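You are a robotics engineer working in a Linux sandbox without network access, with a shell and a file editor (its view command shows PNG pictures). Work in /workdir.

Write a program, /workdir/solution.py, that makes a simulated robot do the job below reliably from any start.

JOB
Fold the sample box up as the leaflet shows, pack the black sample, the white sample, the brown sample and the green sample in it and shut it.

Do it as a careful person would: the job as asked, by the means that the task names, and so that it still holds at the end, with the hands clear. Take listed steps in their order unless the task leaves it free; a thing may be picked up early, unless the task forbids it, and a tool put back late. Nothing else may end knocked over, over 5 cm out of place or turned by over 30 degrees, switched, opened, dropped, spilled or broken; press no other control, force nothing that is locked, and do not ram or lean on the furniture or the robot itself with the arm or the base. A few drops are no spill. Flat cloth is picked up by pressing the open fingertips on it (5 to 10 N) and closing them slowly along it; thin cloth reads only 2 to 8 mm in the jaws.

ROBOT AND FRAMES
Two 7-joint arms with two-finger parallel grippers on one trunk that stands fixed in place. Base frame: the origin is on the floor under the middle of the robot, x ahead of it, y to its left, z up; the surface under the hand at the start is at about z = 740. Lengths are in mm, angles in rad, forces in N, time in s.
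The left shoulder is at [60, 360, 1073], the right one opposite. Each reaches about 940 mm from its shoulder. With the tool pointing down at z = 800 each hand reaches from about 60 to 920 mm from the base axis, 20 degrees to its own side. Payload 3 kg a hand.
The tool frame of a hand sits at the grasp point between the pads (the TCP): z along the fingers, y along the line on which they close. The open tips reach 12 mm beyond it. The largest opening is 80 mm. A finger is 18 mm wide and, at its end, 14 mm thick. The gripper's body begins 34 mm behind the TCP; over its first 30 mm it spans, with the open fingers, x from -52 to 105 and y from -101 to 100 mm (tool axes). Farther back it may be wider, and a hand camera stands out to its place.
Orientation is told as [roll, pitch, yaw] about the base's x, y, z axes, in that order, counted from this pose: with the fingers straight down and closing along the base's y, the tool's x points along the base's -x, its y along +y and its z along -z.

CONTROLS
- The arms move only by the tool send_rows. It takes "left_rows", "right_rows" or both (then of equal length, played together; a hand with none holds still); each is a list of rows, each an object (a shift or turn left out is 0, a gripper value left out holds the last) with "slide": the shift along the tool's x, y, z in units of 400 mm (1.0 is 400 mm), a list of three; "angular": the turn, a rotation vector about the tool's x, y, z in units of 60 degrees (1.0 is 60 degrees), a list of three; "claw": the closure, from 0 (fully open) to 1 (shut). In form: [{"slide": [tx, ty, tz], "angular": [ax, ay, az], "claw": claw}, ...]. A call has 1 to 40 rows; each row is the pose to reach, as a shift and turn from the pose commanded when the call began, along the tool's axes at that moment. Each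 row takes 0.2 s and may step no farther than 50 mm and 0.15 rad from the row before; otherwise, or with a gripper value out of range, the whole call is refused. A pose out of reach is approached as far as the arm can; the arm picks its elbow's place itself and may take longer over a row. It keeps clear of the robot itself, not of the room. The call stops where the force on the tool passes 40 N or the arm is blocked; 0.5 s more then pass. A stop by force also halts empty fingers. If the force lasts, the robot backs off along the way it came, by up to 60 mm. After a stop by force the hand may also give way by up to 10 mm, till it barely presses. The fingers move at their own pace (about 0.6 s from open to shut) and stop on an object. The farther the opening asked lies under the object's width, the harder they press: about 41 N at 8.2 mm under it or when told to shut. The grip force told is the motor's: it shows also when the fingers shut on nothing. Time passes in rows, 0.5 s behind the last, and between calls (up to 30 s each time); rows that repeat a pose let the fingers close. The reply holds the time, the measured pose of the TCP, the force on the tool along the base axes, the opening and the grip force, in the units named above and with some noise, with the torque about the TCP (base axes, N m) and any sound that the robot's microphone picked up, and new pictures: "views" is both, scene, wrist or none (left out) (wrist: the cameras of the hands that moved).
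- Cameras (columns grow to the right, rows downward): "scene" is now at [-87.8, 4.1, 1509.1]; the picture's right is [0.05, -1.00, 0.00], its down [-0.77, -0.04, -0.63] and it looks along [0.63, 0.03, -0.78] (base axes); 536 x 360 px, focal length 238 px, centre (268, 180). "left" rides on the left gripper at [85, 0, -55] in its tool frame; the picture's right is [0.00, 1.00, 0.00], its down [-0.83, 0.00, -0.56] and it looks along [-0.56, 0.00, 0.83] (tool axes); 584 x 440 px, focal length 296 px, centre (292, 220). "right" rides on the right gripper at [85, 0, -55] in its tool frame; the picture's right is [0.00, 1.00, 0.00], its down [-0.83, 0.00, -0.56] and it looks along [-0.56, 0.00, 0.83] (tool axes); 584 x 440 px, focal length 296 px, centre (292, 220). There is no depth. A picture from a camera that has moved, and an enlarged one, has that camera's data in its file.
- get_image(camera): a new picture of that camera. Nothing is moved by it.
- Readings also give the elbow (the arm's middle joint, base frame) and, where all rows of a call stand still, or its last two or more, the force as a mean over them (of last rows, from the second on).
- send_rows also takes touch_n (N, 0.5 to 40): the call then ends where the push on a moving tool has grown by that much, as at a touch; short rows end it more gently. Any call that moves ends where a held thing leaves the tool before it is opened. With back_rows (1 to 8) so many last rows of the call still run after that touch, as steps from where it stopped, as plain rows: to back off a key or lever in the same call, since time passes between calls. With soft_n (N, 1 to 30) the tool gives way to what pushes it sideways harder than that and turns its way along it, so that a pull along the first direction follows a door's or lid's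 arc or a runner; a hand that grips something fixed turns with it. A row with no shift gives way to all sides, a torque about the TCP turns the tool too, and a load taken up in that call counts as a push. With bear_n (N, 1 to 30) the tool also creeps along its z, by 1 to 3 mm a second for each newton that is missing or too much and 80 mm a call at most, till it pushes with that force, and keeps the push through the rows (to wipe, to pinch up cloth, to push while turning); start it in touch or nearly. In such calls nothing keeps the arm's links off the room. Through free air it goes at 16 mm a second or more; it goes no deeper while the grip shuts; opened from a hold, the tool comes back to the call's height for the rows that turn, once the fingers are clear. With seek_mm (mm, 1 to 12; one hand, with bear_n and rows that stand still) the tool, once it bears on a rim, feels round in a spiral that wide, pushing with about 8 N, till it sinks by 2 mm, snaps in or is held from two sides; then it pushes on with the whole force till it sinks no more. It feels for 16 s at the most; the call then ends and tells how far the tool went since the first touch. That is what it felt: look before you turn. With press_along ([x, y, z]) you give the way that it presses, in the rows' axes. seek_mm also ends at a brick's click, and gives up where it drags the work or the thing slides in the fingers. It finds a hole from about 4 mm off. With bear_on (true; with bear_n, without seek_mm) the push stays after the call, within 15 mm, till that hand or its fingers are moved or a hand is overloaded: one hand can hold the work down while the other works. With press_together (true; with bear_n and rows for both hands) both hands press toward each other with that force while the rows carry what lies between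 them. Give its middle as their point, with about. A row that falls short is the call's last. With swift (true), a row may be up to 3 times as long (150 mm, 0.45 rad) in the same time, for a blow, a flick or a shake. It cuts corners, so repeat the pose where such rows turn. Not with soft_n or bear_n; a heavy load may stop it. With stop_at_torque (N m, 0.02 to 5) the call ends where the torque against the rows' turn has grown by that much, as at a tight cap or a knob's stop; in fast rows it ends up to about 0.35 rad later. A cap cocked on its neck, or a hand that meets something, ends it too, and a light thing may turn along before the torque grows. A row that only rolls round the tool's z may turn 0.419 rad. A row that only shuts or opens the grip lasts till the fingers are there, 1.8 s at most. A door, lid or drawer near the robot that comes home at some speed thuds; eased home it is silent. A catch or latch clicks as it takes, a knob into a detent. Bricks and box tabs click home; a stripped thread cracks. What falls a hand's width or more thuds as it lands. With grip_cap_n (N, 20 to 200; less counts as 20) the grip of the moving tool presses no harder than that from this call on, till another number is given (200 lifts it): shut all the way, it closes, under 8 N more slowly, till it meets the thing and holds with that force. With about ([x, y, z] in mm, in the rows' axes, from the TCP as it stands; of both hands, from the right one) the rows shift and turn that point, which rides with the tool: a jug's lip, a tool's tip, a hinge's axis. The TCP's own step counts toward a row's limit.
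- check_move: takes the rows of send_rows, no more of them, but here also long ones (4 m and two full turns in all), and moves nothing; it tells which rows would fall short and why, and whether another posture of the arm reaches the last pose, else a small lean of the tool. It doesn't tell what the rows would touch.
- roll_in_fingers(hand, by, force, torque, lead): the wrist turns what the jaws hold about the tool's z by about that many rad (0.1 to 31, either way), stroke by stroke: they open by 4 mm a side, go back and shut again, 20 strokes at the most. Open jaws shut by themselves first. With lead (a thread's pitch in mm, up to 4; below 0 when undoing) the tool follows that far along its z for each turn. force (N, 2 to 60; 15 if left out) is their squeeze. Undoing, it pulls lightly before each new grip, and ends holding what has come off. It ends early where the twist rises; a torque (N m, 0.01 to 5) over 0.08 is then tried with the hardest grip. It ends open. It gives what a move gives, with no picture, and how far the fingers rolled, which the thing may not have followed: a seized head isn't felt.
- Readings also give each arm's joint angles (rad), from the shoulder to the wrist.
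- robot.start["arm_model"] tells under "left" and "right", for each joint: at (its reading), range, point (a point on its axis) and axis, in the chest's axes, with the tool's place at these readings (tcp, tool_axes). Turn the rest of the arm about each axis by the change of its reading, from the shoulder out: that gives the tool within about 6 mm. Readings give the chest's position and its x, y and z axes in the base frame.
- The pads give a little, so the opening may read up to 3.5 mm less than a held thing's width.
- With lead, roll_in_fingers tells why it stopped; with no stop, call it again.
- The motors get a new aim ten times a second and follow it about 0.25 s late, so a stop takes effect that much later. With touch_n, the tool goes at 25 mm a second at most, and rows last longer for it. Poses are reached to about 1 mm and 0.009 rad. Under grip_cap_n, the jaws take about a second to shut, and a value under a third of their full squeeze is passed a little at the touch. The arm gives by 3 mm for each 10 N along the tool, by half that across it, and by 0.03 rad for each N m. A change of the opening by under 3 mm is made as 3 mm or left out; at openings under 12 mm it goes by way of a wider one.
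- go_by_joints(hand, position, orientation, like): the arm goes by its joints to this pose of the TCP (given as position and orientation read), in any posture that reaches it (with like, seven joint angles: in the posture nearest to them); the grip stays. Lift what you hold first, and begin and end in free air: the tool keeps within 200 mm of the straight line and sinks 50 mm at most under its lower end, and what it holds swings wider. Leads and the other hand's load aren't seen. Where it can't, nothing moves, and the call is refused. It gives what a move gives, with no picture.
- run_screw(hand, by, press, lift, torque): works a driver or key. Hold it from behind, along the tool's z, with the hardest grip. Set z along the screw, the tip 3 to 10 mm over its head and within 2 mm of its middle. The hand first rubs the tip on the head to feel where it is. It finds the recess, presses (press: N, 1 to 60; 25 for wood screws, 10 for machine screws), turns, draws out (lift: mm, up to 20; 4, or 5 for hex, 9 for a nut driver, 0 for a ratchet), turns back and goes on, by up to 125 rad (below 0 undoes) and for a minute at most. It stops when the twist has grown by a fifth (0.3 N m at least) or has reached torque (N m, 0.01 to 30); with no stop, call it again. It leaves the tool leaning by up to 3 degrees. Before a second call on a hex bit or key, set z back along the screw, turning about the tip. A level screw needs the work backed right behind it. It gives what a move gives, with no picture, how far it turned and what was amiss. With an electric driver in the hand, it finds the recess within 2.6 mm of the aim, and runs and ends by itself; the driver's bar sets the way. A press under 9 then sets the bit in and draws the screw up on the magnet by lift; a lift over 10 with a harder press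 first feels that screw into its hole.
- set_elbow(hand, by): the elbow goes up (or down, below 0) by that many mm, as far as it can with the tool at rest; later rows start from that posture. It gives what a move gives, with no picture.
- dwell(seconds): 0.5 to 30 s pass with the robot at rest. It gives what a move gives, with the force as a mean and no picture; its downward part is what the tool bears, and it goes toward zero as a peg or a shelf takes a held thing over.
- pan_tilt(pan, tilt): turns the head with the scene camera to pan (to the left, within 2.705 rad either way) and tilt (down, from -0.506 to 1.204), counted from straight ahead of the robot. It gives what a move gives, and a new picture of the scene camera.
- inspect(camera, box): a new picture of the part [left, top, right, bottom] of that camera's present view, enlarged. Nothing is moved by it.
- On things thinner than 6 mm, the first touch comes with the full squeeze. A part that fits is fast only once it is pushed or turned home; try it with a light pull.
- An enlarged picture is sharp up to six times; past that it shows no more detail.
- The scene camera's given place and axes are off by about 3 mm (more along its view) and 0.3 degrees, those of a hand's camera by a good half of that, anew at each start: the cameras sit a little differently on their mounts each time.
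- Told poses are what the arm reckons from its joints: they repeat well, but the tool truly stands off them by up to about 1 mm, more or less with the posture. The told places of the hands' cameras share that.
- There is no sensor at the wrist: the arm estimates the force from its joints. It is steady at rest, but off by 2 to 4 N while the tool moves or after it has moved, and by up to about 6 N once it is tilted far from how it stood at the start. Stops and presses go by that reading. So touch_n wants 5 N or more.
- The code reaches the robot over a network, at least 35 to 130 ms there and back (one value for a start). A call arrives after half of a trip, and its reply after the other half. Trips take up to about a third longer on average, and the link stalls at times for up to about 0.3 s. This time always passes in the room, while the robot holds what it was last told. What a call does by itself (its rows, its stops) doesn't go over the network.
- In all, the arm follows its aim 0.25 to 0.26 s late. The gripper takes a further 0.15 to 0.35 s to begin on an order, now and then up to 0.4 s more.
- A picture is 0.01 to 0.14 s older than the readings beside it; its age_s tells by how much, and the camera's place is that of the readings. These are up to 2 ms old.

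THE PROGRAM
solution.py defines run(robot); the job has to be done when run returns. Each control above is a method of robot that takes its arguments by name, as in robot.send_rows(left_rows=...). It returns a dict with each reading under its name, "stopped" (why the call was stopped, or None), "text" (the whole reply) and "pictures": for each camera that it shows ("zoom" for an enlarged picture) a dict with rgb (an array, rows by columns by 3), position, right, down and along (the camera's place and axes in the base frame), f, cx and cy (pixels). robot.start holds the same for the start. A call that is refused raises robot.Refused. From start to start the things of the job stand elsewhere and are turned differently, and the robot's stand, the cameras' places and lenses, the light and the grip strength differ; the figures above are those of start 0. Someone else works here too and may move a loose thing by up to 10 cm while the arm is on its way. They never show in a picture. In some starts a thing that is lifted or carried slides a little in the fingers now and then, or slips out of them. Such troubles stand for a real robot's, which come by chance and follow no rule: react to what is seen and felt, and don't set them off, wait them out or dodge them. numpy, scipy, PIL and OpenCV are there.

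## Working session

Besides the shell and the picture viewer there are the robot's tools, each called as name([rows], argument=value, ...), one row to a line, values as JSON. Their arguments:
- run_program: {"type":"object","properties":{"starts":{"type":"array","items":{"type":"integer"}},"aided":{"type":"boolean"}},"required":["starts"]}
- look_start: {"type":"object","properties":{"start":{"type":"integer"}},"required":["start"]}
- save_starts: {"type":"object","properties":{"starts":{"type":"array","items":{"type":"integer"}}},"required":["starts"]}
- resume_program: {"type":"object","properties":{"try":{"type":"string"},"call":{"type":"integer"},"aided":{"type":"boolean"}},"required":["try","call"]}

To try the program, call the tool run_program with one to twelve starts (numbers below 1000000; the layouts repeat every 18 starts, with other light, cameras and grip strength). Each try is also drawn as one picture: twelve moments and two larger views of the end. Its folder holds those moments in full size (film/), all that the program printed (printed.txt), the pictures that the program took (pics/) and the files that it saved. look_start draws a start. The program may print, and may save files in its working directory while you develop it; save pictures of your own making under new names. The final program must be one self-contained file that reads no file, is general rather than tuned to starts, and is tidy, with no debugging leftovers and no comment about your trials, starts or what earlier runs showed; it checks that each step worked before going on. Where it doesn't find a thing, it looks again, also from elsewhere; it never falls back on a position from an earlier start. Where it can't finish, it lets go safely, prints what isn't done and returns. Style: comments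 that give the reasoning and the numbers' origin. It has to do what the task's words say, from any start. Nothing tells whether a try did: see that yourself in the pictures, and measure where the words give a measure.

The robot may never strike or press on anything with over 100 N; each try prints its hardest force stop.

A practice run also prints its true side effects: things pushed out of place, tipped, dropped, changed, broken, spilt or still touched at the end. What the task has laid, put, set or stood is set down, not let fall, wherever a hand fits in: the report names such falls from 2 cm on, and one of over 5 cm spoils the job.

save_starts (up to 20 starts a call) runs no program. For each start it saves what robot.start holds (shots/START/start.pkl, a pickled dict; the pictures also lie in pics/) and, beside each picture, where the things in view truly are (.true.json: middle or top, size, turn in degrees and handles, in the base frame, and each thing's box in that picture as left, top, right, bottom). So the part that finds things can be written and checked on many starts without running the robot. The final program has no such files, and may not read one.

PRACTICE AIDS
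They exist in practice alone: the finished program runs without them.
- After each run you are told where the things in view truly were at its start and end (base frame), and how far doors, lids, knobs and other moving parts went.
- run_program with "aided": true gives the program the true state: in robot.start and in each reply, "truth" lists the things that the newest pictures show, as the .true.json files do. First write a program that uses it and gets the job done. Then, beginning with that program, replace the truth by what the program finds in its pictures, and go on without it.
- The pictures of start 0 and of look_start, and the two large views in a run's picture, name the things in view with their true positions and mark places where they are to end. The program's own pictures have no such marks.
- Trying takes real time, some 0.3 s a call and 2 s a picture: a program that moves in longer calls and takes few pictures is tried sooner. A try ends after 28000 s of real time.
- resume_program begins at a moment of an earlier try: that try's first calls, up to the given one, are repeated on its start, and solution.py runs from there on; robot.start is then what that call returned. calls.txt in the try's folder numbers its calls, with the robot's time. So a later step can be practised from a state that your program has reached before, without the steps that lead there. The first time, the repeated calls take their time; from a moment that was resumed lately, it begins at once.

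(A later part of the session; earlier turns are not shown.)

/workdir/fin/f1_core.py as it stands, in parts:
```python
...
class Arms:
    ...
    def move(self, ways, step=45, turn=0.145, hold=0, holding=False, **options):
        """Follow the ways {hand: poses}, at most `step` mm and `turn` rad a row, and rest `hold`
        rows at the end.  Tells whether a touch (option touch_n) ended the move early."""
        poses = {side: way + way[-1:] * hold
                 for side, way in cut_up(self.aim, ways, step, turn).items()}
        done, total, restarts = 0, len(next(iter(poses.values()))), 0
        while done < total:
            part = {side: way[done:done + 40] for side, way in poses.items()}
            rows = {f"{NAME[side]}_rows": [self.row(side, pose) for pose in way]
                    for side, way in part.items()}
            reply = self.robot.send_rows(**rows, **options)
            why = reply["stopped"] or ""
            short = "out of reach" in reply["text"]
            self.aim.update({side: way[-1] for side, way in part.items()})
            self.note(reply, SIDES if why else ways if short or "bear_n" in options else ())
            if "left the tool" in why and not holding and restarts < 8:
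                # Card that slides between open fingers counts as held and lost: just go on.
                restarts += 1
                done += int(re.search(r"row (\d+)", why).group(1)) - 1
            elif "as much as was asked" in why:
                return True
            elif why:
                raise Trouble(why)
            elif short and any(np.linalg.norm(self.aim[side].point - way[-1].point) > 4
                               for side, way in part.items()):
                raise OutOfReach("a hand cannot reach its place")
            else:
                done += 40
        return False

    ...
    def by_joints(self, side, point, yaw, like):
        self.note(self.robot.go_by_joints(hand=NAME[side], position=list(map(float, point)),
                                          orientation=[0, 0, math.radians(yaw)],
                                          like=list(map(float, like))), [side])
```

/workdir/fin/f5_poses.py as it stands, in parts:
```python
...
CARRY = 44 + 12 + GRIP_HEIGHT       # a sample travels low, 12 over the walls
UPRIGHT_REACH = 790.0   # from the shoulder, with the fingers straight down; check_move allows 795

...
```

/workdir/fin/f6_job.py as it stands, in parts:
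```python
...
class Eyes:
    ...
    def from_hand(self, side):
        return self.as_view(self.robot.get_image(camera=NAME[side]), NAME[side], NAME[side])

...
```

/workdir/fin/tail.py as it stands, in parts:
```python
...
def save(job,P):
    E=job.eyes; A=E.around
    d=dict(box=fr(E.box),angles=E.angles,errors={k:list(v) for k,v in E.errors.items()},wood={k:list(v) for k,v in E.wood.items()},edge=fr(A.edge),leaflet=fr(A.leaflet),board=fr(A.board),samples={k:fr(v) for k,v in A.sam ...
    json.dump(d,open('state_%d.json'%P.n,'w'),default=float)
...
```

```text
truly, at the end (base frame, mm): sample box inside top [489.0, 136.0, 743.0], turned -97.0 degrees; box leaflet middle [716.0, 613.0, 873.0], turned -104.0 degrees; sample box left side middle [500.0, 236.0, 763.0], turned to 90.0 degrees (shut 90.0, open 0.0); sample box left lid wing middle [502.0, 232.0, 765.0], turned to 87.5 degrees (shut 90.0, open 0.0); sample box left back ear middle [575.0, 202.0, 763.0], turned to 90.0 degrees (shut 90.0, open 0.0); sample box wall top middle [409.0, 146.0, 785.0], turned to 80.5 degrees (shut 90.0, open 0.0); sample box front wall middle [406.0, 146.0, 763.0], turned to 89.4 degrees (shut 90.0, open 0.0); sample box inner wall middle [413.0, 145.0, 765.0], turned to 98.4 degrees (shut 90.0, open 0.0); sample box lid flap middle [420.0, 144.0, 762.0], turned to 101.1 degrees (shut 90.0, open 0.0)
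truly, parts that move: sample box right lid wing turns from 90 (shut) to 0 (open) degrees: 0 at the start, 0 to 99.1 on the way, 86.6 at the end; sample box left side turns from 90 (shut) to 0 (open) degrees: 0 at the start, 0 to 144.1 on the way, 90 at the end; sample box right back ear turns from 90 (shut) to 0 (open) degrees: 0 at the start, -20 to 150.7 on the way, 90.1 at the end; sample box left front ear turns from 90 (shut) to 0 (open) degrees: -0 at the start, -22.7 to 150.4 on the way, 89.6 at the end; sample box left back ear turns from 90 (shut) to 0 (open) degrees: 0 at the start, -22.6 to 143.9 on the way, 90 at the end; sample box front wall turns from 90 (shut) to 0 (open) degrees: -0 at the start, -0 to 91 on the way, 89.4 at the end; sample box wall top turns from 90 (shut) to 0 (open) degrees: -0 at the start, -0 to 98.3 on the way, 80.5 at the end; sample box inner wall turns from 90 (shut) to 0 (open) degrees: 0 at the start, 0 to 108.7 on the way, 98.4 at the end

start 114: the program ran to its end; ended at 875 s after 486 calls; force stops 0; side effects: none; picture: runs/107_start114/film.png
truly, at the start (base frame, mm): sample box middle [568.0, 156.0, 741.0], turned -97.0 degrees; sample middle [471.0, -169.0, 762.0], turned -76.0 degrees; sample box inside top [570.0, 156.0, 743.0], turned -97.0 degrees; sample middle [548.0, -153.0, 762.0], turned -83.0 degrees; sample middle [624.0, -138.0, 762.0], turned -81.0 degrees; sample middle [701.0, -123.0, 762.0], turned -74.0 degrees; sample board middle [586.0, -146.0, 746.0], turned -79.0 degrees; sample box front wall middle [466.0, 168.0, 741.0], turned to -0.0 degrees (shut 90.0, open 0.0); sample box wall top middle [441.0, 171.0, 741.0], turned to -0.0 degrees (shut 90.0,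 open 0.0); sample box left side middle [583.0, 279.0, 741.0], turned to 0.0 degrees (shut 90.0, open 0.0); sample box left front ear middle [478.0, 291.0, 741.0], turned to -0.0 degrees (shut 90.0, open 0.0); sample box inner wall middle [417.0, 174.0, 741.0], turned to -0.0 degrees (shut 90.0, open 0.0); sample box back wall middle [671.0, 144.0, 741.0], turned to -0.0 degrees (shut 90.0, open 0.0); sample box right side middle [554.0, 34.0, 741.0], turned to 0.0 degrees (shut 90.0, open 0.0); sample box left back ear middle [684.0, 267.0, 741.0], turned to 0.0 degrees (shut 90.0, open 0.0); sample box right front ear middle [449.0, 47.0, 741.0], turned to -0.0 degrees (shut 90.0, open 0.0)
truly, at the end (base frame, mm): sample box inside top [494.0, 131.0, 743.0], turned -95.0 degrees; sample box left side middle [501.0, 233.0, 763.0], turned to 90.0 degrees (shut 90.0, open 0.0); sample box left lid wing middle [503.0, 229.0, 764.0], turned to 87.5 degrees (shut 90.0, open 0.0); sample box left back ear middle [577.0, 202.0, 763.0], turned to 90.1 degrees (shut 90.0, open 0.0); sample box wall top middle [414.0, 138.0, 785.0], turned to 77.6 degrees (shut 90.0, open 0.0)
truly, parts that move: sample box front wall turns from 90 (shut) to 0 (open) degrees: -0 at the start, -0 to 90.6 on the way, 89.5 at the end; sample box wall top turns from 90 (shut) to 0 (open) degrees: -0 at the start, -0 to 98.2 on the way, 77.6 at the end; sample box left side turns from 90 (shut) to 0 (open) degrees: 0 at the start, 0 to 143.7 on the way, 90 at the end; sample box left front ear turns from 90 (shut) to 0 (open) degrees: -0 at the start, -21.7 to 144.9 on the way, 89.6 at the end; sample box inner wall turns from 90 (shut) to 0 (open) degrees: -0 at the start, -0 to 111 on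 the way, 101.2 at the end; sample box back wall turns from 90 (shut) to 0 (open) degrees: -0 at the start, -1 to 90.6 on the way, 90.6 at the end; sample box right side turns from 90 (shut) to 0 (open) degrees: 0 at the start, 0 to 142.4 on the way, 88.6 at the end; sample box left back ear turns from 90 (shut) to 0 (open) degrees: 0 at the start, -21.6 to 152.2 on the way, 90.1 at the end

start 115: the program ran to its end; ended at 946 s after 506 calls; force stops 0; side effects: none; picture: runs/107_start115/film.png
truly, at the start (base frame, mm): sample box middle [602.0, 211.0, 741.0], turned -92.0 degrees; sample middle [648.0, -4.0, 762.0], turned 128.0 degrees; sample box inside top [604.0, 211.0, 743.0], turned -92.0 degrees; sample middle [584.0, -49.0, 762.0], turned 121.0 degrees; sample middle [520.0, -93.0, 762.0], turned 123.0 degrees; sample middle [456.0, -138.0, 762.0], turned 130.0 degrees; sample box inner wall middle [450.0, 216.0, 741.0], turned to 0.0 degrees (shut 90.0, open 0.0); sample box wall top middle [474.0, 215.0, 741.0], turned to -0.0 degrees (shut 90.0, open 0.0); sample box front wall middle [499.0, 214.0, 741.0], turned to -0.0 degrees (shut 90.0, open 0.0); sample box left front ear middle [501.0, 337.0, 741.0], turned to -0.0 degrees (shut 90.0, open 0.0); sample board middle [552.0, -71.0, 746.0], turned 125.0 degrees; sample box left side middle [606.0, 334.0, 741.0], turned to 0.0 degrees (shut 90.0, open 0.0); sample box right front ear middle [493.0, 91.0, 741.0], turned to -0.0 degrees (shut 90.0, open 0.0); sample box right side middle [598.0, 88.0, 741.0], turned to 0.0 degrees (shut 90.0, open 0.0); sample box back wall middle [705.0, 207.0, 741.0], turned to -0.0 degrees (shut 90.0, open 0.0); sample box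 left back ear middle [709.0, 330.0, 741.0], turned to 0.0 degrees (shut 90.0, open 0.0)
truly, at the end (base frame, mm): sample box inside top [475.0, 204.0, 743.0], turned -89.0 degrees; sample box left side middle [472.0, 306.0, 763.0], turned to 89.7 degrees (shut 90.0, open 0.0); sample box left lid wing middle [475.0, 302.0, 764.0], turned to 87.5 degrees (shut 90.0, open 0.0); sample box left front ear middle [394.0, 277.0, 763.0], turned to 89.5 degrees (shut 90.0, open 0.0); sample box left back ear middle [551.0, 282.0, 763.0], turned to 90.0 degrees (shut 90.0, open 0.0); sample box wall top middle [395.0, 203.0, 785.0], turned to 79.4 degrees (shut 90.0, open 0.0); sample box inner wall middle [399.0, 203.0, 765.0], turned to 99.5 degrees (shut 90.0, open 0.0); sample box lid middle [478.0, 204.0, 781.0], turned to 92.1 degrees (shut 90.0, open 0.0); sample box front wall middle [392.0, 203.0, 763.0], turned to 89.4 degrees (shut 90.0, open 0.0); sample box lid flap middle [406.0, 203.0, 760.0], turned to 100.5 degrees (shut 90.0, open 0.0); box leaflet middle [812.0, 616.0, 873.0], turned -88.0 degrees; sample box back wall middle [555.0, 205.0, 763.0], turned to 90.6 degrees (shut 90.0, open 0.0)
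truly, parts that move: sample box inner wall turns from 90 (shut) to 0 (open) degrees: 0 at the start, 0 to 109.5 on the way, 99.5 at the end; sample box wall top turns from 90 (shut) to 0 (open) degrees: -0 at the start, -0 to 98.6 on the way, 79.4 at the end; sample box front wall turns from 90 (shut) to 0 (open) degrees: -0 at the start, -0 to 90.9 on the way, 89.4 at the end; sample box left front ear turns from 90 (shut) to 0 (open) degrees: -0 at the start, -21.4 to 147.3 on the way, 89.5 at the end; sample box left side turns from 90 (shut) to 0 (open) degrees: 0 at the start, 0 to 143.6 on the way, 89.7 at the end; sample box right front ear turns from 90 (shut) to 0 (open) degrees: -0 at the start, -10.8 to 151.1 on the way, 89.5 at the end; sample box right side turns from 90 (shut) to 0 (open) degrees: 0 at the start, 0 to 139.5 on the way, 88.6 at the end; sample box back wall turns from 90 (shut) to 0 (open) degrees: -0 at the start, -0.9 to 90.6 on the way, 90.6 at the end

start 116: the program ran to its end; ended at 880 s after 476 calls; force stops 0; side effects: none; picture: runs/107_start116/film.png
truly, at the start (base frame, mm): sample box middle [525.0, 168.0, 741.0], turned -84.0 degrees; sample middle [606.0, -26.0, 762.0], turned 102.0 degrees; sample box inside top [527.0, 168.0, 743.0], turned -84.0 degrees; sample middle [529.0, -39.0, 762.0], turned 95.0 degrees; sample middle [452.0, -51.0, 762.0], turned 97.0 degrees; sample middle [374.0, -63.0, 762.0], turned 104.0 degrees; sample board middle [490.0, -45.0, 746.0], turned 99.0 degrees; sample box left back ear middle [614.0, 301.0, 741.0], turned to 0.0 degrees (shut 90.0, open 0.0); sample box left side middle [512.0, 290.0, 741.0], turned to 0.0 degrees (shut 90.0, open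 0.0); sample box back wall middle [628.0, 179.0, 741.0], turned to -0.0 degrees (shut 90.0, open 0.0); sample box left lid wing middle [716.0, 302.0, 741.0], turned to 0.0 degrees (shut 90.0, open 0.0); sample box right side middle [538.0, 45.0, 741.0], turned to 0.0 degrees (shut 90.0, open 0.0); sample box lid middle [725.0, 189.0, 741.0], turned to 0.0 degrees (shut 90.0, open 0.0); sample box left front ear middle [407.0, 279.0, 741.0], turned to -0.0 degrees (shut 90.0, open 0.0); sample box right back ear middle [640.0, 57.0, 741.0], turned to 0.0 degrees (shut 90.0, open 0.0); sample box right front ear middle [433.0, 34.0, 741.0], turned to -0.0 degrees (shut 90.0, open 0.0)
truly, at the end (base frame, mm): sample box inside top [492.0, 153.0, 743.0], turned -98.0 degrees; box leaflet middle [710.0, 597.0, 873.0], turned -75.0 degrees; sample box left side middle [504.0, 254.0, 763.0], turned to 90.0 degrees (shut 90.0, open 0.0); sample box left lid wing middle [506.0, 250.0, 765.0], turned to 87.5 degrees (shut 90.0, open 0.0); sample box left back ear middle [578.0, 219.0, 763.0], turned to 90.0 degrees (shut 90.0, open 0.0); sample box wall top middle [413.0, 164.0, 785.0], turned to 79.7 degrees (shut 90.0, open 0.0); sample box front wall middle [410.0, 164.0, 763.0], turned to 89.4 degrees (shut 90.0, open 0.0); sample box inner wall middle [417.0, 163.0, 765.0], turned to 99.2 degrees (shut 90.0, open 0.0); sample box lid flap middle [424.0, 162.0, 762.0], turned to 102.1 degrees (shut 90.0, open 0.0); sample box lid middle [495.0, 153.0, 781.0], turned to 91.8 degrees (shut 90.0, open 0.0)
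truly, parts that move: sample box left back ear turns from 90 (shut) to 0 (open) degrees: 0 at the start, -21.3 to 146.7 on the way, 90 at the end; sample box left side turns from 90 (shut) to 0 (open) degrees: 0 at the start, 0 to 143.6 on the way, 90 at the end; sample box back wall turns from 90 (shut) to 0 (open) degrees: -0 at the start, -1 to 90.6 on the way, 90.6 at the end; sample box left lid wing turns from 90 (shut) to 0 (open) degrees: 0 at the start, 0 to 102 on the way, 87.5 at the end; sample box right side turns from 90 (shut) to 0 (open) degrees: 0 at the start, 0 to 141.4 on the way, 88.6 at the end; sample box lid turns from 90 (shut) to 0 (open) degrees: 0 at the start, 0 to 91.8 on the way, 91.8 at the end; sample box left front ear turns from 90 (shut) to 0 (open) degrees: -0 at the start, -21.3 to 147.2 on the way, 89.6 at the end; sample box right back ear turns from 90 (shut) to 0 (open) degrees: 0 at the start, -14.7 to 152.4 on the way, 90.1 at the end

start 117: the program ran to its end; ended at 830 s after 474 calls; force stops 0; side effects: none; picture: runs/107_start117/film.png
truly, at the start (base frame, mm): sample box middle [543.0, 128.0, 741.0], turned -74.0 degrees; sample middle [562.0, -82.0, 762.0], turned -112.0 degrees; sample box inside top [545.0, 129.0, 743.0], turned -74.0 degrees; sample middle [633.0, -116.0, 762.0], turned -119.0 degrees; sample middle [703.0, -150.0, 762.0], turned -117.0 degrees; sample middle [774.0, -183.0, 762.0], turned -110.0 degrees; sample box left back ear middle [609.0, 275.0, 741.0], turned to 0.0 degrees (shut 90.0, open 0.0); sample box left side middle [510.0, 247.0, 741.0], turned to 0.0 degrees (shut 90.0, open 0.0); sample box back wall middle [643.0, 157.0, 741.0], turned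 to -0.0 degrees (shut 90.0, open 0.0); sample box left lid wing middle [709.0, 293.0, 741.0], turned to 0.0 degrees (shut 90.0, open 0.0); sample box left front ear middle [409.0, 218.0, 741.0], turned to -0.0 degrees (shut 90.0, open 0.0); sample box lid middle [737.0, 183.0, 741.0], turned to 0.0 degrees (shut 90.0, open 0.0); sample box front wall middle [444.0, 100.0, 741.0], turned to -0.0 degrees (shut 90.0, open 0.0); sample board middle [668.0, -133.0, 746.0], turned -115.0 degrees; sample box wall top middle [420.0, 94.0, 741.0], turned to -0.0 degrees (shut 90.0, open 0.0); sample box right back ear middle [676.0, 38.0, 741.0], turned to 0.0 degrees (shut 90.0, open 0.0)
truly, at the end (base frame, mm): sample box inside top [506.0, 94.0, 743.0], turned -103.0 degrees; box leaflet middle [750.0, 543.0, 873.0], turned -101.0 degrees; sample box left side middle [526.0, 194.0, 763.0], turned to 89.9 degrees (shut 90.0, open 0.0); sample box left lid wing middle [528.0, 190.0, 765.0], turned to 87.5 degrees (shut 90.0, open 0.0)
truly, parts that move: sample box left back ear turns from 90 (shut) to 0 (open) degrees: 0 at the start, -14.4 to 151.5 on the way, 90 at the end; sample box left side turns from 90 (shut) to 0 (open) degrees: 0 at the start, 0 to 141.2 on the way, 89.9 at the end; sample box back wall turns from 90 (shut) to 0 (open) degrees: -0 at the start, -0.9 to 90.6 on the way, 90.6 at the end; sample box left lid wing turns from 90 (shut) to 0 (open) degrees: 0 at the start, 0 to 103.2 on the way, 87.5 at the end; sample box left front ear turns from 90 (shut) to 0 (open) degrees: -0 at the start, -14.4 to 152.1 on the way, 89.6 at the end; sample box lid turns from 90 (shut) to 0 (open) degrees: 0 at the start, 0 to 91.7 on the way, 91.7 at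 the end; sample box front wall turns from 90 (shut) to 0 (open) degrees: -0 at the start, -0 to 90.6 on the way, 89.4 at the end; sample box wall top turns from 90 (shut) to 0 (open) degrees: -0 at the start, -0 to 98.5 on the way, 80.5 at the end

start 118: the program ran to its end; ended at 876 s after 487 calls; force stops 0; side effects: none; picture: runs/107_start118/film.png
truly, at the start (base frame, mm): sample box middle [567.0, 161.0, 741.0], turned -87.0 degrees; sample middle [600.0, -70.0, 762.0], turned -96.0 degrees; sample box inside top [569.0, 161.0, 743.0], turned -87.0 degrees; sample middle [677.0, -82.0, 762.0], turned -103.0 degrees; sample middle [755.0, -94.0, 762.0], turned -101.0 degrees; sample middle [832.0, -106.0, 762.0], turned -94.0 degrees; sample box front wall middle [464.0, 156.0, 741.0], turned to -0.0 degrees (shut 90.0, open 0.0); sample box wall top middle [439.0, 155.0, 741.0], turned to -0.0 degrees (shut 90.0, open 0.0); sample box inner wall middle [415.0, 153.0, 741.0], turned to 0.0 degrees (shut 90.0, open 0.0); sample box left front ear middle [456.0, 278.0, 741.0], turned to -0.0 degrees (shut 90.0, open 0.0); sample box left side middle [561.0, 284.0, 741.0], turned to 0.0 degrees (shut 90.0, open 0.0); sample box right front ear middle [468.0, 33.0, 741.0], turned to -0.0 degrees (shut 90.0, open 0.0); sample box right side middle [573.0, 38.0, 741.0], turned to 0.0 degrees (shut 90.0, open 0.0); sample box back wall middle [670.0, 165.0, 741.0], turned to -0.0 degrees (shut 90.0, open 0.0); sample box left back ear middle [664.0, 288.0, 741.0], turned to 0.0 degrees (shut 90.0, open 0.0); sample box right back ear middle [676.0, 43.0, 741.0], turned to 0.0 degrees (shut 90.0, open 0.0)
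truly, at the end (base frame, mm): sample box inside top [453.0, 164.0, 743.0], turned -92.0 degrees; sample box left side middle [456.0, 265.0, 763.0], turned to 89.8 degrees (shut 90.0, open 0.0); sample box left lid wing middle [458.0, 261.0, 764.0], turned to 87.5 degrees (shut 90.0, open 0.0); sample box left front ear middle [376.0, 241.0, 763.0], turned to 89.5 degrees (shut 90.0, open 0.0); sample box left back ear middle [533.0, 238.0, 763.0], turned to 90.1 degrees (shut 90.0, open 0.0); box leaflet middle [802.0, 545.0, 873.0], turned -78.0 degrees; sample box wall top middle [373.0, 167.0, 785.0], turned to 80.2 degrees (shut 90.0, open 0.0); sample box inner wall middle [377.0, 167.0, 765.0], turned to 98.7 degrees (shut 90.0, open 0.0); sample box lid middle [456.0, 164.0, 781.0], turned to 92.1 degrees (shut 90.0, open 0.0); sample box front wall middle [370.0, 167.0, 763.0], turned to 89.4 degrees (shut 90.0, open 0.0); sample box lid flap middle [384.0, 167.0, 761.0], turned to 100.9 degrees (shut 90.0, open 0.0)
truly, parts that move: sample box front wall turns from 90 (shut) to 0 (open) degrees: -0 at the start, -0 to 90.8 on the way, 89.4 at the end; sample box wall top turns from 90 (shut) to 0 (open) degrees: -0 at the start, -0 to 98.7 on the way, 80.2 at the end; sample box inner wall turns from 90 (shut) to 0 (open) degrees: 0 at the start, 0 to 109.1 on the way, 98.7 at the end; sample box left front ear turns from 90 (shut) to 0 (open) degrees: -0 at the start, -20.5 to 147.5 on the way, 89.5 at the end; sample box left side turns from 90 (shut) to 0 (open) degrees: 0 at the start, 0 to 143.3 on the way, 89.8 at the end; sample box right front ear turns from 90 (shut) to 0 (open) degrees: -0 at the start, -14.1 to 150.8 on the way, 89.5 at the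 end; sample box right side turns from 90 (shut) to 0 (open) degrees: 0 at the start, 0 to 141.1 on the way, 88.7 at the end; sample box back wall turns from 90 (shut) to 0 (open) degrees: -0 at the start, -0.9 to 90.6 on the way, 90.6 at the end

start 119: the program ran to its end; ended at 878 s after 499 calls; force stops 0; side effects: none; picture: runs/107_start119/film.png
truly, at the start (base frame, mm): sample box middle [594.0, 144.0, 741.0], turned -67.0 degrees; sample middle [674.0, -75.0, 762.0], turned 98.0 degrees; sample box inside top [596.0, 145.0, 743.0], turned -67.0 degrees; sample middle [596.0, -82.0, 762.0], turned 91.0 degrees; sample middle [518.0, -88.0, 762.0], turned 93.0 degrees; sample middle [440.0, -95.0, 762.0], turned 100.0 degrees; sample box left front ear middle [449.0, 216.0, 741.0], turned to -0.0 degrees (shut 90.0, open 0.0); sample box left side middle [546.0, 257.0, 741.0], turned to 0.0 degrees (shut 90.0, open 0.0); sample board middle [557.0, -85.0, 746.0], turned 95.0 degrees; sample box front wall middle [499.0, 103.0, 741.0], turned to -0.0 degrees (shut 90.0, open 0.0); sample box wall top middle [476.0, 93.0, 741.0], turned to -0.0 degrees (shut 90.0, open 0.0); sample box inner wall middle [454.0, 84.0, 741.0], turned to 0.0 degrees (shut 90.0, open 0.0); sample box left back ear middle [640.0, 297.0, 741.0], turned to 0.0 degrees (shut 90.0, open 0.0); sample box right front ear middle [546.0, -11.0, 741.0], turned to -0.0 degrees (shut 90.0, open 0.0); sample box right side middle [642.0, 31.0, 741.0], turned to 0.0 degrees (shut 90.0, open 0.0); sample box back wall middle [689.0, 184.0, 741.0], turned to -0.0 degrees (shut 90.0, open 0.0)
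truly, at the end (base frame, mm): sample box inside top [451.0, 192.0, 743.0], turned -92.0 degrees; sample box left side middle [452.0, 294.0, 763.0], turned to 90.0 degrees (shut 90.0, open 0.0); sample box left lid wing middle [455.0, 290.0, 764.0], turned to 87.5 degrees (shut 90.0, open 0.0); sample box left back ear middle [530.0, 267.0, 763.0], turned to 90.0 degrees (shut 90.0, open 0.0); sample box wall top middle [371.0, 195.0, 785.0], turned to 79.0 degrees (shut 90.0, open 0.0); sample box lid middle [454.0, 192.0, 781.0], turned to 92.1 degrees (shut 90.0, open 0.0); sample box inner wall middle [375.0, 194.0, 765.0], turned to 99.9 degrees (shut 90.0, open 0.0); sample box front wall middle [368.0, 195.0, 763.0], turned to 89.4 degrees (shut 90.0, open 0.0); sample box lid flap middle [382.0, 194.0, 760.0], turned to 100.3 degrees (shut 90.0, open 0.0); sample box back wall middle [531.0, 190.0, 763.0], turned to 90.6 degrees (shut 90.0, open 0.0)
truly, parts that move: sample box left front ear turns from 90 (shut) to 0 (open) degrees: -0 at the start, -19.5 to 147.3 on the way, 89.6 at the end; sample box left side turns from 90 (shut) to 0 (open) degrees: 0 at the start, 0 to 142.9 on the way, 90 at the end; sample box front wall turns from 90 (shut) to 0 (open) degrees: -0 at the start, -0 to 90.8 on the way, 89.4 at the end; sample box wall top turns from 90 (shut) to 0 (open) degrees: -0 at the start, -0 to 98.4 on the way, 79 at the end; sample box inner wall turns from 90 (shut) to 0 (open) degrees: 0 at the start, 0 to 108.6 on the way, 99.9 at the end; sample box left back ear turns from 90 (shut) to 0 (open) degrees: 0 at the start, -19.4 to 147.4 on the way, 90 at the end; sample box right front ear turns from 90 (shut) to 0 (open) degrees: -0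 at the start, -14.4 to 150 on the way, 89.5 at the end; sample box right side turns from 90 (shut) to 0 (open) degrees: 0 at the start, 0 to 141.2 on the way, 88.5 at the end
Trouble with the right wing: the card's edge was not felt

start 120: the program ran to its end; ended at 874 s after 520 calls; force stops 2, the hardest at 40 N; side effects: none; picture: runs/107_start120/film.png
truly, at the start (base frame, mm): sample box middle [401.0, -12.0, 741.0], turned -84.0 degrees; sample middle [394.0, -269.0, 762.0], turned -78.0 degrees; sample box inside top [403.0, -11.0, 743.0], turned -84.0 degrees; sample middle [471.0, -257.0, 762.0], turned -85.0 degrees; sample middle [548.0, -245.0, 762.0], turned -83.0 degrees; sample middle [625.0, -233.0, 762.0], turned -76.0 degrees; sample board middle [510.0, -251.0, 746.0], turned -81.0 degrees; sample box left side middle [389.0, 111.0, 741.0], turned to 0.0 degrees (shut 90.0, open 0.0); sample box back wall middle [504.0, -1.0, 741.0], turned to -0.0 degrees (shut 90.0, open 0.0); sample box left back ear middle [491.0, 121.0, 741.0], turned to 0.0 degrees (shut 90.0, open 0.0); sample box front wall middle [298.0, -22.0, 741.0], turned to -0.0 degrees (shut 90.0, open 0.0); sample box left front ear middle [284.0, 101.0, 741.0], turned to 0.0 degrees (shut 90.0, open 0.0); sample box right side middle [413.0, -134.0, 741.0], turned to 0.0 degrees (shut 90.0, open 0.0); sample box wall top middle [273.0, -24.0, 741.0], turned to -0.0 degrees (shut 90.0, open 0.0); sample box right front ear middle [308.0, -144.0, 741.0], turned to 0.0 degrees (shut 90.0, open 0.0); sample box inner wall middle [249.0, -27.0, 741.0], turned to -0.0 degrees (shut 90.0, open 0.0)
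truly, at the end (base frame, mm): sample box inside top [396.0, -66.0, 743.0], turned -80.0 degrees; sample board middle [510.0, -251.0, 746.0], turned -81.0 degrees; box leaflet middle [750.0, 383.0, 873.0], turned -95.0 degrees; drop cloth middle [779.0, -539.0, 765.0], its own corners [[858.0, -636.0, 747.0], [811.0, -542.0, 741.0], [860.0, -462.0, 780.0], [696.0, -536.0, 743.0]], 16% lying open; sample box right side middle [412.0, -166.0, 763.0], turned to 89.4 degrees (shut 90.0, open 0.0); sample box right lid wing middle [414.0, -162.0, 764.0], turned to 87.4 degrees (shut 90.0, open 0.0)
truly, parts that move: sample box left side turns from 90 (shut) to 0 (open) degrees: 0 at the start, 0 to 144.2 on the way, 89.5 at the end; sample box back wall turns from 90 (shut) to 0 (open) degrees: -0 at the start, -0.9 to 90.6 on the way, 90.6 at the end; sample box left back ear turns from 90 (shut) to 0 (open) degrees: 0 at the start, -22.9 to 142.4 on the way, 90 at the end; sample box front wall turns from 90 (shut) to 0 (open) degrees: -0 at the start, -0 to 90.8 on the way, 89.4 at the end; sample box left front ear turns from 90 (shut) to 0 (open) degrees: 0 at the start, -23 to 149.6 on the way, 89.5 at the end; sample box right side turns from 90 (shut) to 0 (open) degrees: 0 at the start, 0 to 142.8 on the way, 89.4 at the end; sample box wall top turns from 90 (shut) to 0 (open) degrees: -0 at the start, -0 to 98.2 on the way, 80.5 at the end; sample box right front ear turns from 90 (shut) to 0 (open) degrees: 0 at the start, -19.1 to 152 on the way, 89.5 at the end
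Trouble with the right side: a hand cannot reach its place
Trouble with the black sample: stopped in row 10 (right hand): the force on the tool passed its limit at 40 N (the readings are from after the stop); the commanded pose is now the measured one
Trouble with the black sample: stopped in row 10 (right hand): the force on the tool passed its limit at 40 N (the readings are from after the stop); the commanded pose is now the measured one

start 121: the program ran to its end; ended at 776 s after 464 calls; force stops 0; side effects: none; picture: runs/107_start121/film.png
truly, at the start (base frame, mm): sample box middle [498.0, 56.0, 741.0], turned -88.0 degrees; sample middle [594.0, -215.0, 762.0], turned 83.0 degrees; sample box inside top [500.0, 56.0, 743.0], turned -88.0 degrees; sample middle [517.0, -201.0, 762.0], turned 76.0 degrees; sample middle [441.0, -187.0, 762.0], turned 78.0 degrees; sample middle [364.0, -173.0, 762.0], turned 85.0 degrees; sample box left back ear middle [595.0, 183.0, 741.0], turned to 0.0 degrees (shut 90.0, open 0.0); sample box left side middle [493.0, 179.0, 741.0], turned to 0.0 degrees (shut 90.0, open 0.0); sample box back wall middle [601.0, 61.0, 741.0], turned to -0.0 degrees (shut 90.0, open 0.0); sample box left lid wing middle [697.0, 178.0, 741.0], turned to 0.0 degrees (shut 90.0, open 0.0); sample box lid middle [699.0, 65.0, 741.0], turned to 0.0 degrees (shut 90.0, open 0.0); sample box left front ear middle [387.0, 174.0, 741.0], turned to -0.0 degrees (shut 90.0, open 0.0); sample box front wall middle [395.0, 52.0, 741.0], turned to -0.0 degrees (shut 90.0, open 0.0); sample box right back ear middle [606.0, -62.0, 741.0], turned to 0.0 degrees (shut 90.0, open 0.0); sample box lid flap middle [793.0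, 69.0, 741.0], turned to 0.0 degrees (shut 90.0, open 0.0); sample box wall top middle [370.0, 50.0, 741.0], turned to -0.0 degrees (shut 90.0, open 0.0)
truly, at the end (base frame, mm): sample box inside top [449.0, 3.0, 743.0], turned -98.0 degrees; box leaflet middle [757.0, 466.0, 873.0], turned -100.0 degrees; sample board middle [479.0, -194.0, 746.0], turned 80.0 degrees
truly, parts that move: sample box left back ear turns from 90 (shut) to 0 (open) degrees: 0 at the start, -17.6 to 149 on the way, 90 at the end; sample box left side turns from 90 (shut) to 0 (open) degrees: 0 at the start, 0 to 142.3 on the way, 90 at the end; sample box back wall turns from 90 (shut) to 0 (open) degrees: -0 at the start, -0.9 to 90.6 on the way, 90.6 at the end; sample box left lid wing turns from 90 (shut) to 0 (open) degrees: 0 at the start, -0.1 to 101.1 on the way, 87.5 at the end; sample box lid turns from 90 (shut) to 0 (open) degrees: 0 at the start, 0 to 92 on the way, 92 at the end; sample box left front ear turns from 90 (shut) to 0 (open) degrees: -0 at the start, -17.7 to 150 on the way, 89.6 at the end; sample box front wall turns from 90 (shut) to 0 (open) degrees: -0 at the start, -0 to 90.9 on the way, 89.4 at the end; sample box right back ear turns from 90 (shut) to 0 (open) degrees: 0 at the start, -23.1 to 151.5 on the way, 90.1 at the end
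```

View /workdir/runs/107_start112/film.png

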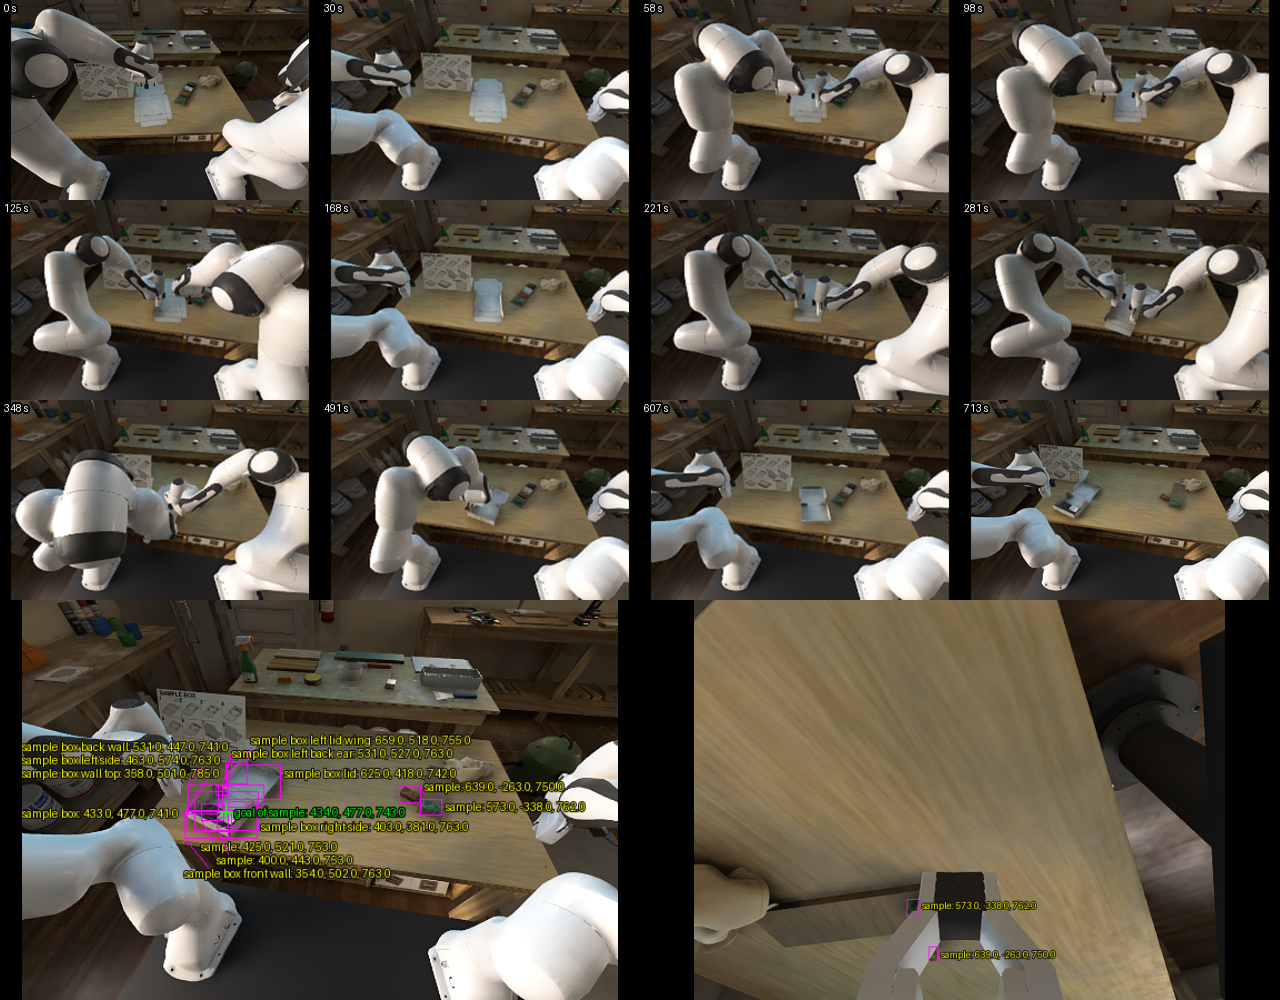

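```bash
cd /workdir/runs; awk '$1>=318' 107_start112/calls.txt | tr '\n' ';' | sed 's/ s / /g; s/send_rows/s/g; s/inspect/i/g; s/get_image/g/g; s/go_by_joints/J/g; s/check_move/c/g'; echo; ls 107_start112/pics | grep png | tail -42 | tr '\n' ' '
```

```text
318 581.6 s;319 583.1 s;320 587.3 s;321 588.2 s;322 592.8 dwell;323 596.4 s;324 597.5 s;325 597.6 i;326 597.7 g;327 599.5 s;328 601.1 s;329 607.0 s;330 608.8 J;331 608.9 i;332 609.0 i;333 609.2 i;334 609.4 c;335 609.5 c;336 613.3 s;337 613.4 g;338 615.0 s;339 617.2 s;340 619.3 s;341 620.5 s;342 625.3 s;343 625.4 i;344 625.5 g;345 627.6 s;346 631.5 s;347 633.1 s;348 634.5 s;349 638.1 s;350 639.2 J;351 639.3 i;352 639.5 i;353 639.6 i;354 639.9 c;355 640.0 c;356 643.0 s;357 643.1 g;358 644.5 s;359 646.7 s;360 648.3 s;361 649.5 s;362 653.5 s;363 653.5 i;364 653.7 g;365 655.7 s;366 659.3 s;367 660.7 s;368 662.1 s;369 665.5 s;370 666.6 J;371 666.7 i;372 666.8 i;373 667.0 i;374 667.2 c;375 667.3 c;376 670.2 s;377 670.3 g;378 672.0 s;379 674.1 s;380 676.2 s;381 677.6 s;382 681.0 s;383 681.1 i;384 681.2 g;385 681.4 i;386 681.5 i;387 681.6 g;388 681.8 i;389 682.4 i;390 682.5 g;391 684.4 s;392 684.5 i;393 684.6 g;394 684.8 i;395 684.9 i;396 685.0 g;397 686.9 s;398 687.0 i;399 687.1 g;400 687.3 i;401 687.5 i;402 687.6 g;403 689.0 s;404 693.9 s;405 696.1 s;406 697.5 s;407 698.9 s;408 703.0 s;409 703.0 i;410 703.2 i;411 703.3 i;412 703.5 i;413 706.1 i;414 706.3 i;415 706.4 i;416 706.6 i;417 709.2 i;418 709.3 i;419 709.5 i;420 709.6 i;421 712.2 i;422 712.4 i;423 712.5 i;424 712.7 i;
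397_zoom.png 401_right.png 407_zoom.png 408_right.png 415_zoom.png 416_zoom.png 417_zoom.png 421_right.png 428_zoom.png 429_right.png 430_zoom.png 431_zoom.png 432_right.png 433_zoom.png 434_zoom.png 435_right.png 437_zoom.png 438_right.png 439_zoom.png 440_zoom.png 441_right.png 443_zoom.png 444_right.png 445_zoom.png 446_zoom.png 447_right.png 454_zoom.png 455_zoom.png 456_zoom.png 457_zoom.png 458_zoom.png 459_zoom.png 460_zoom.png 461_zoom.png 462_zoom.png 463_zoom.png 464_zoom.png 465_zoom.png 467_zoom.png 468_zoom.png 469_zoom.png 470_zoom.png 
```

```bash
cd /workdir/runs/107_start112/pics; python3 -c "
from PIL import Image
fs=['421_right','429_right','428_zoom','438_right','444_right','454_zoom']
o=Image.new('RGB',(500*3,377*2))
for i,f in enumerate(fs): o.paste(Image.open(f+'.png').convert('RGB').resize((500,377)),(i%3*500,i//3*377))
o.save('/workdir/pics/a.png')"
```

```text
(no output)
```

View /workdir/pics/a.png

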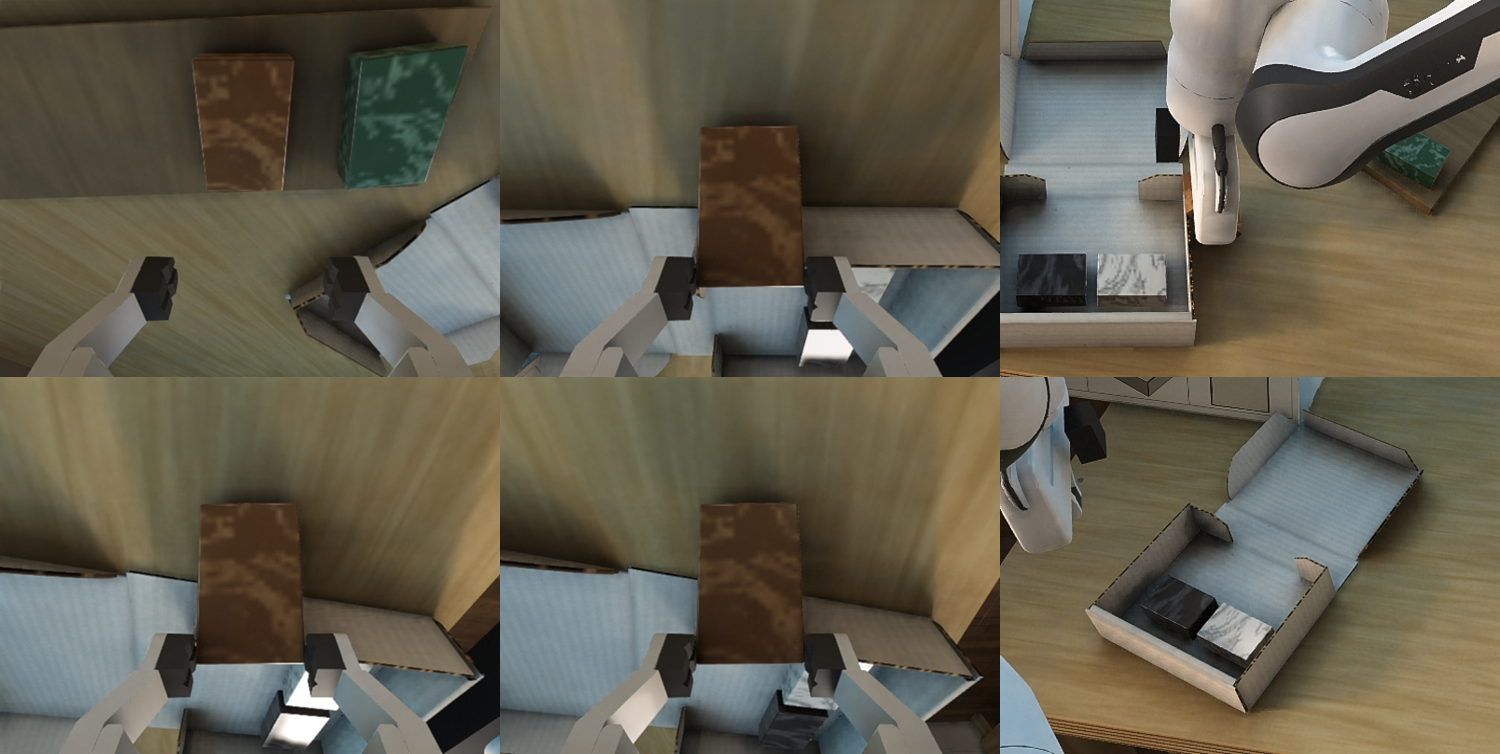

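```bash
cd /workdir/fin; grep -n "def colour_maps" -A32 f3_vision.py; grep -n "def find_sample" -A40 f3_vision.py; grep -n "^class View" -A40 f3_vision.py; grep -n "wood" f6_job.py; cat ../runs/107_start112/pics/429_right.json | head -c 500
```

```text
267:def colour_maps(view, wood):
268-    """How much each pixel looks like each sample, from 0 to 1.  Colours count relative to the
269-    table's wood, which takes out the light's and the camera's cast; each ramp lies between the
270-    sample's own value and that of the board, the wood or the card."""
271-    red, green, blue = np.moveaxis(view.logs - wood[view.camera], -1, 0)
272-
273-    def ramp(value, none, full):
274-        return np.clip((value - none) / (full - none), 0, 1)
275-
276-    greenish = ramp(green - red, 0.2, 0.36)
277-    neutral = ramp(blue - green, 0.08, 0.2) * (1 - greenish)
278-    return {"black": neutral * ramp(green, -0.15, -0.55),
279-            "white": neutral * ramp(green, -0.7, -0.3),
280-            "brown": ramp(red - blue, 0.06, 0.22) * ramp(green, 0, -0.3),
281-            "green": greenish}
282-
283-
284-def find_board(view, maps, colours, places):
285-    """The board by the row of samples that lies on it."""
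286-    top = grid(span(27, 13.5), span(14, 14), [BOARD[2] + SAMPLE[2]])[::2]
287-    slots = {colour: top + place_on_board(colour) for colour in colours}
288-
289-    def score(candidates):
290-        return sum(np.nan_to_num(view.read(maps[colour], placed(points, candidates))).mean(1)
291-                   for colour, points in slots.items()) / len(slots)
292-
293-    place, _ = best_place(score, places)
294-    place, best = best_place(score, places_around(place, 16, 4, 8, 2))
295-    return Frame(*place), best
296-
297-
298-def top_score(view, likeness, height, places):
299-    """From 0 to 1, how far a sample's top at these places has the colour, and is veined: along
321:def find_sample(view, likeness, height, places):
322-    """The best of these places for a sample that lies flat at this height, sharpened on finer
323-    grids, and its score."""
324-    def score(width):
325-        return lambda part: (top_score(view, likeness, height, part)
326-                             * rim_score(view, height, width, part))
327-
328-    coloured = in_parts(lambda part: top_score(view, likeness, height, part), places)
329-    places = places[np.argsort(-coloured)[:3000]]
330-    found = []
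331-    for place in places[np.argsort(-score(12)(places))[:4]]:
332-        for width, reach, step, swing, turn in ((7, 6, 2, 12, 4), (3.5, 2, 0.7, 3, 1)):
333-            place, best = best_place(score(width), places_around(place, reach, step, swing, turn))
334-        found.append((Frame(*place, height), best))
335-    return max(found, key=lambda one: one[1])
5:class View:
6-    """A picture and its camera.  `error` is how the camera truly sits on its mount (a shift and
7-    a rotation vector in its own axes) and how far in x and y its arm stands off what it reckons.
8-    What the spheres in `limbs` may hide is left out."""
9-
10-    def __init__(self, picture, camera, error, limbs):
11-        self.camera, self.error = camera, error
12-        self.position = vec(*picture["position"])
13-        self.axes = np.column_stack([picture[key] for key in ("right", "down", "along")])
14-        self.focal, self.centre = picture["f"], vec(picture["cx"], picture["cy"])
15-        smooth = cv2.GaussianBlur(np.asarray(picture["rgb"], np.float32), (0, 0), 0.7)
16-        self.size = vec(smooth.shape[1], smooth.shape[0])
17-        self.blue = np.ascontiguousarray(smooth[..., 2])
18-        self.logs = np.log(smooth + 6)
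19-        self.logs[self.hidden(limbs)] = np.nan
20-        # White card is far bluer than wood, in sun and in shade alike.
21-        self.paleness = self.logs[..., 2] - self.logs[..., 0]
22-
23-    def hidden(self, limbs):
24-        width, height = self.size.astype(int)
25-        pixels = grid(np.arange(2, height, 4), np.arange(2, width, 4))[:, ::-1]
26-        sight = np.column_stack([(pixels - self.centre) / self.focal, np.ones(len(pixels))])
27-        sight /= np.linalg.norm(sight, axis=1, keepdims=True)
28-        centres = (limbs[:, :3] - self.eye()) @ self.axes
29-        tangents = (centres ** 2).sum(1) - limbs[:, 3] ** 2
30-        apart = tangents > 25 ** 2          # not the spheres about the camera itself
31-        hit = (sight @ centres[apart].T > np.sqrt(tangents[apart])).any(1)
32-        hit = hit.reshape(-1, len(range(2, width, 4))).astype(np.uint8)
33-        mask = cv2.resize(hit, (width, height), interpolation=cv2.INTER_NEAREST) > 0
34-        mask[:3] = mask[-3:] = mask[:, :3] = mask[:, -3:] = True
35-        return mask
36-
37-    def eye(self):
38-        return self.position + self.axes @ self.error[:3] + (*self.error[6:], 0)
39-
40-    def project(self, points):
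41-        axes = self.axes @ Rotation.from_rotvec(self.error[3:6], degrees=True).as_matrix()
42-        own = (points - self.eye().astype(points.dtype)) @ axes.astype(points.dtype)
43-        return self.centre + self.focal * own[..., :2] / np.maximum(own[..., 2:], 1)
44-
45-    def pixel_size(self, points):
16:        self.wood = {}
85:            # Most of the table is bare, so the median is the wood's colour in that camera.
87:            self.wood[view.camera] = np.nanmedian(view.read(view.logs, table), 0)
100:            board, score = find_board(view, colour_maps(view, self.wood), colours, places)
128:        likeness = colour_maps(view, self.wood)[colour]
{"position": [487.0, -63.6, 866.3], "right": [-0.9857, -0.1686, -0.0014], "down": [-0.14, 0.8137, 0.5642], "along": [-0.0939, 0.5563, -0.8257], "f": 296.3, "cx": 292.0, "cy": 220.0, "age_s": 0.042}
```

```bash
cd /workdir/fin; sed -n 45,62p f3_vision.py; sed -n 298,320p f3_vision.py; grep -n "def from_hand" -B2 -A14 f6_job.py; grep -n "def view_of\|def limbs" -A12 f6_job.py | head -40; sed -n 78,88p f6_job.py
```

```text
    def pixel_size(self, points):
        return np.maximum((points - self.position) @ self.axes[:, 2], 1) / self.focal

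    def read(self, image, points):
        """An image's values at these points of the room; NaN where they are not in sight."""
        pixels = np.clip(self.project(points), 0, self.size - 1).astype(int)
        return image[pixels[..., 1], pixels[..., 0]]

    def shows(self, points):
        return np.isfinite(self.read(self.paleness, points))


def best_place(score, places):
    scores = in_parts(score, places)
    return places[np.argmax(scores)], float(scores.max())


def places_around(place, reach, step, swing, turn):
def top_score(view, likeness, height, places):
    """From 0 to 1, how far a sample's top at these places has the colour, and is veined: along
    points 7 apart, the brightness bends by a tenth on stone, and hardly at all on card."""
    points = placed(grid(span(15, 7.5), span(28, 7), [height + SAMPLE[2]])[:, (1, 0, 2)], places)
    rough = np.nan_to_num(np.abs(np.diff(view.read(view.logs[..., 1], points), 2)))
    return (np.nan_to_num(view.read(likeness, points)).mean(1)
            * np.minimum(np.median(rough, 1) / 0.1, 1))


def rim_score(view, height, width, places):
    """From 0 to 1, how far each edge of the top is a step in some colour, up or down.  One weak
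    edge costs little, a missing one much: a shaded face may have almost the colour of the top."""
    steps = []
    for out in (vec(1, 0, 0), vec(-1, 0, 0), vec(0, 1, 0), vec(0, -1, 0)):
        rim = (out / 2 + np.linspace(-0.45, 0.45, 20)[:, None] * np.cross(UP, out) + UP) * SAMPLE
        apart = out * width * np.resize((1, 0.4, 0.7, 0.2), len(rim))[:, None]
        inside, outside = (view.read(view.logs, placed(rim + height * UP + s * apart, places))
                           for s in (-1, 1))
        step = np.nan_to_num(np.clip(inside - outside, -0.3, 0.3)).mean(1) / 0.3
        steps.append(np.abs(step).max(1))
    return np.mean(np.sqrt(steps), 0) ** 2


24-        self.head = self.as_view(self.robot.pan_tilt(pan=pan, tilt=tilt), "scene", "scene")
25-
26:    def from_hand(self, side):
27-        return self.as_view(self.robot.get_image(camera=NAME[side]), NAME[side], NAME[side])
28-
29-    def zoom(self, points):
30-        pixels = np.clip(self.head.project(np.asarray(points, float)), 0, self.head.size)
31-        part = [*pixels.min(0).tolist(), *pixels.max(0).tolist()]
32-        if min(part[2] - part[0], part[3] - part[1]) < 10:
33-            raise Trouble("what is looked for lies outside the head camera's view")
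34-        return self.as_view(self.robot.inspect(camera="scene", box=part), "zoom", "scene")
35-
36-    def overview(self):
37-        corners = grid((190, 1000), (-450, 750), [TABLE])
38-        return self.zoom(np.vstack([corners, (900, 300, TABLE + LEAFLET[2])]))
39-
40-    def box_views(self, box, hands=()):
    def find_blank(self):
        view = self.overview()
        anywhere = grid(np.arange(260, 860, 16), np.arange(-400, 600, 16), np.arange(-180, 180, 6))
        self.box = search_box(view, Frame(520, 100, -90), self.angles, anywhere)
        self.look()
        self.around.edge = find_table_edge(view, self.box.origin[0] - 60)
        for view in (view, self.from_hand(RIGHT)):
            # Most of the table is bare, so the median is the wood's colour in that camera.
            table = self.around.edge.to_base(grid(np.arange(30, 550, 10), span(500, 10), [0]))
            self.wood[view.camera] = np.nanmedian(view.read(view.logs, table), 0)
```

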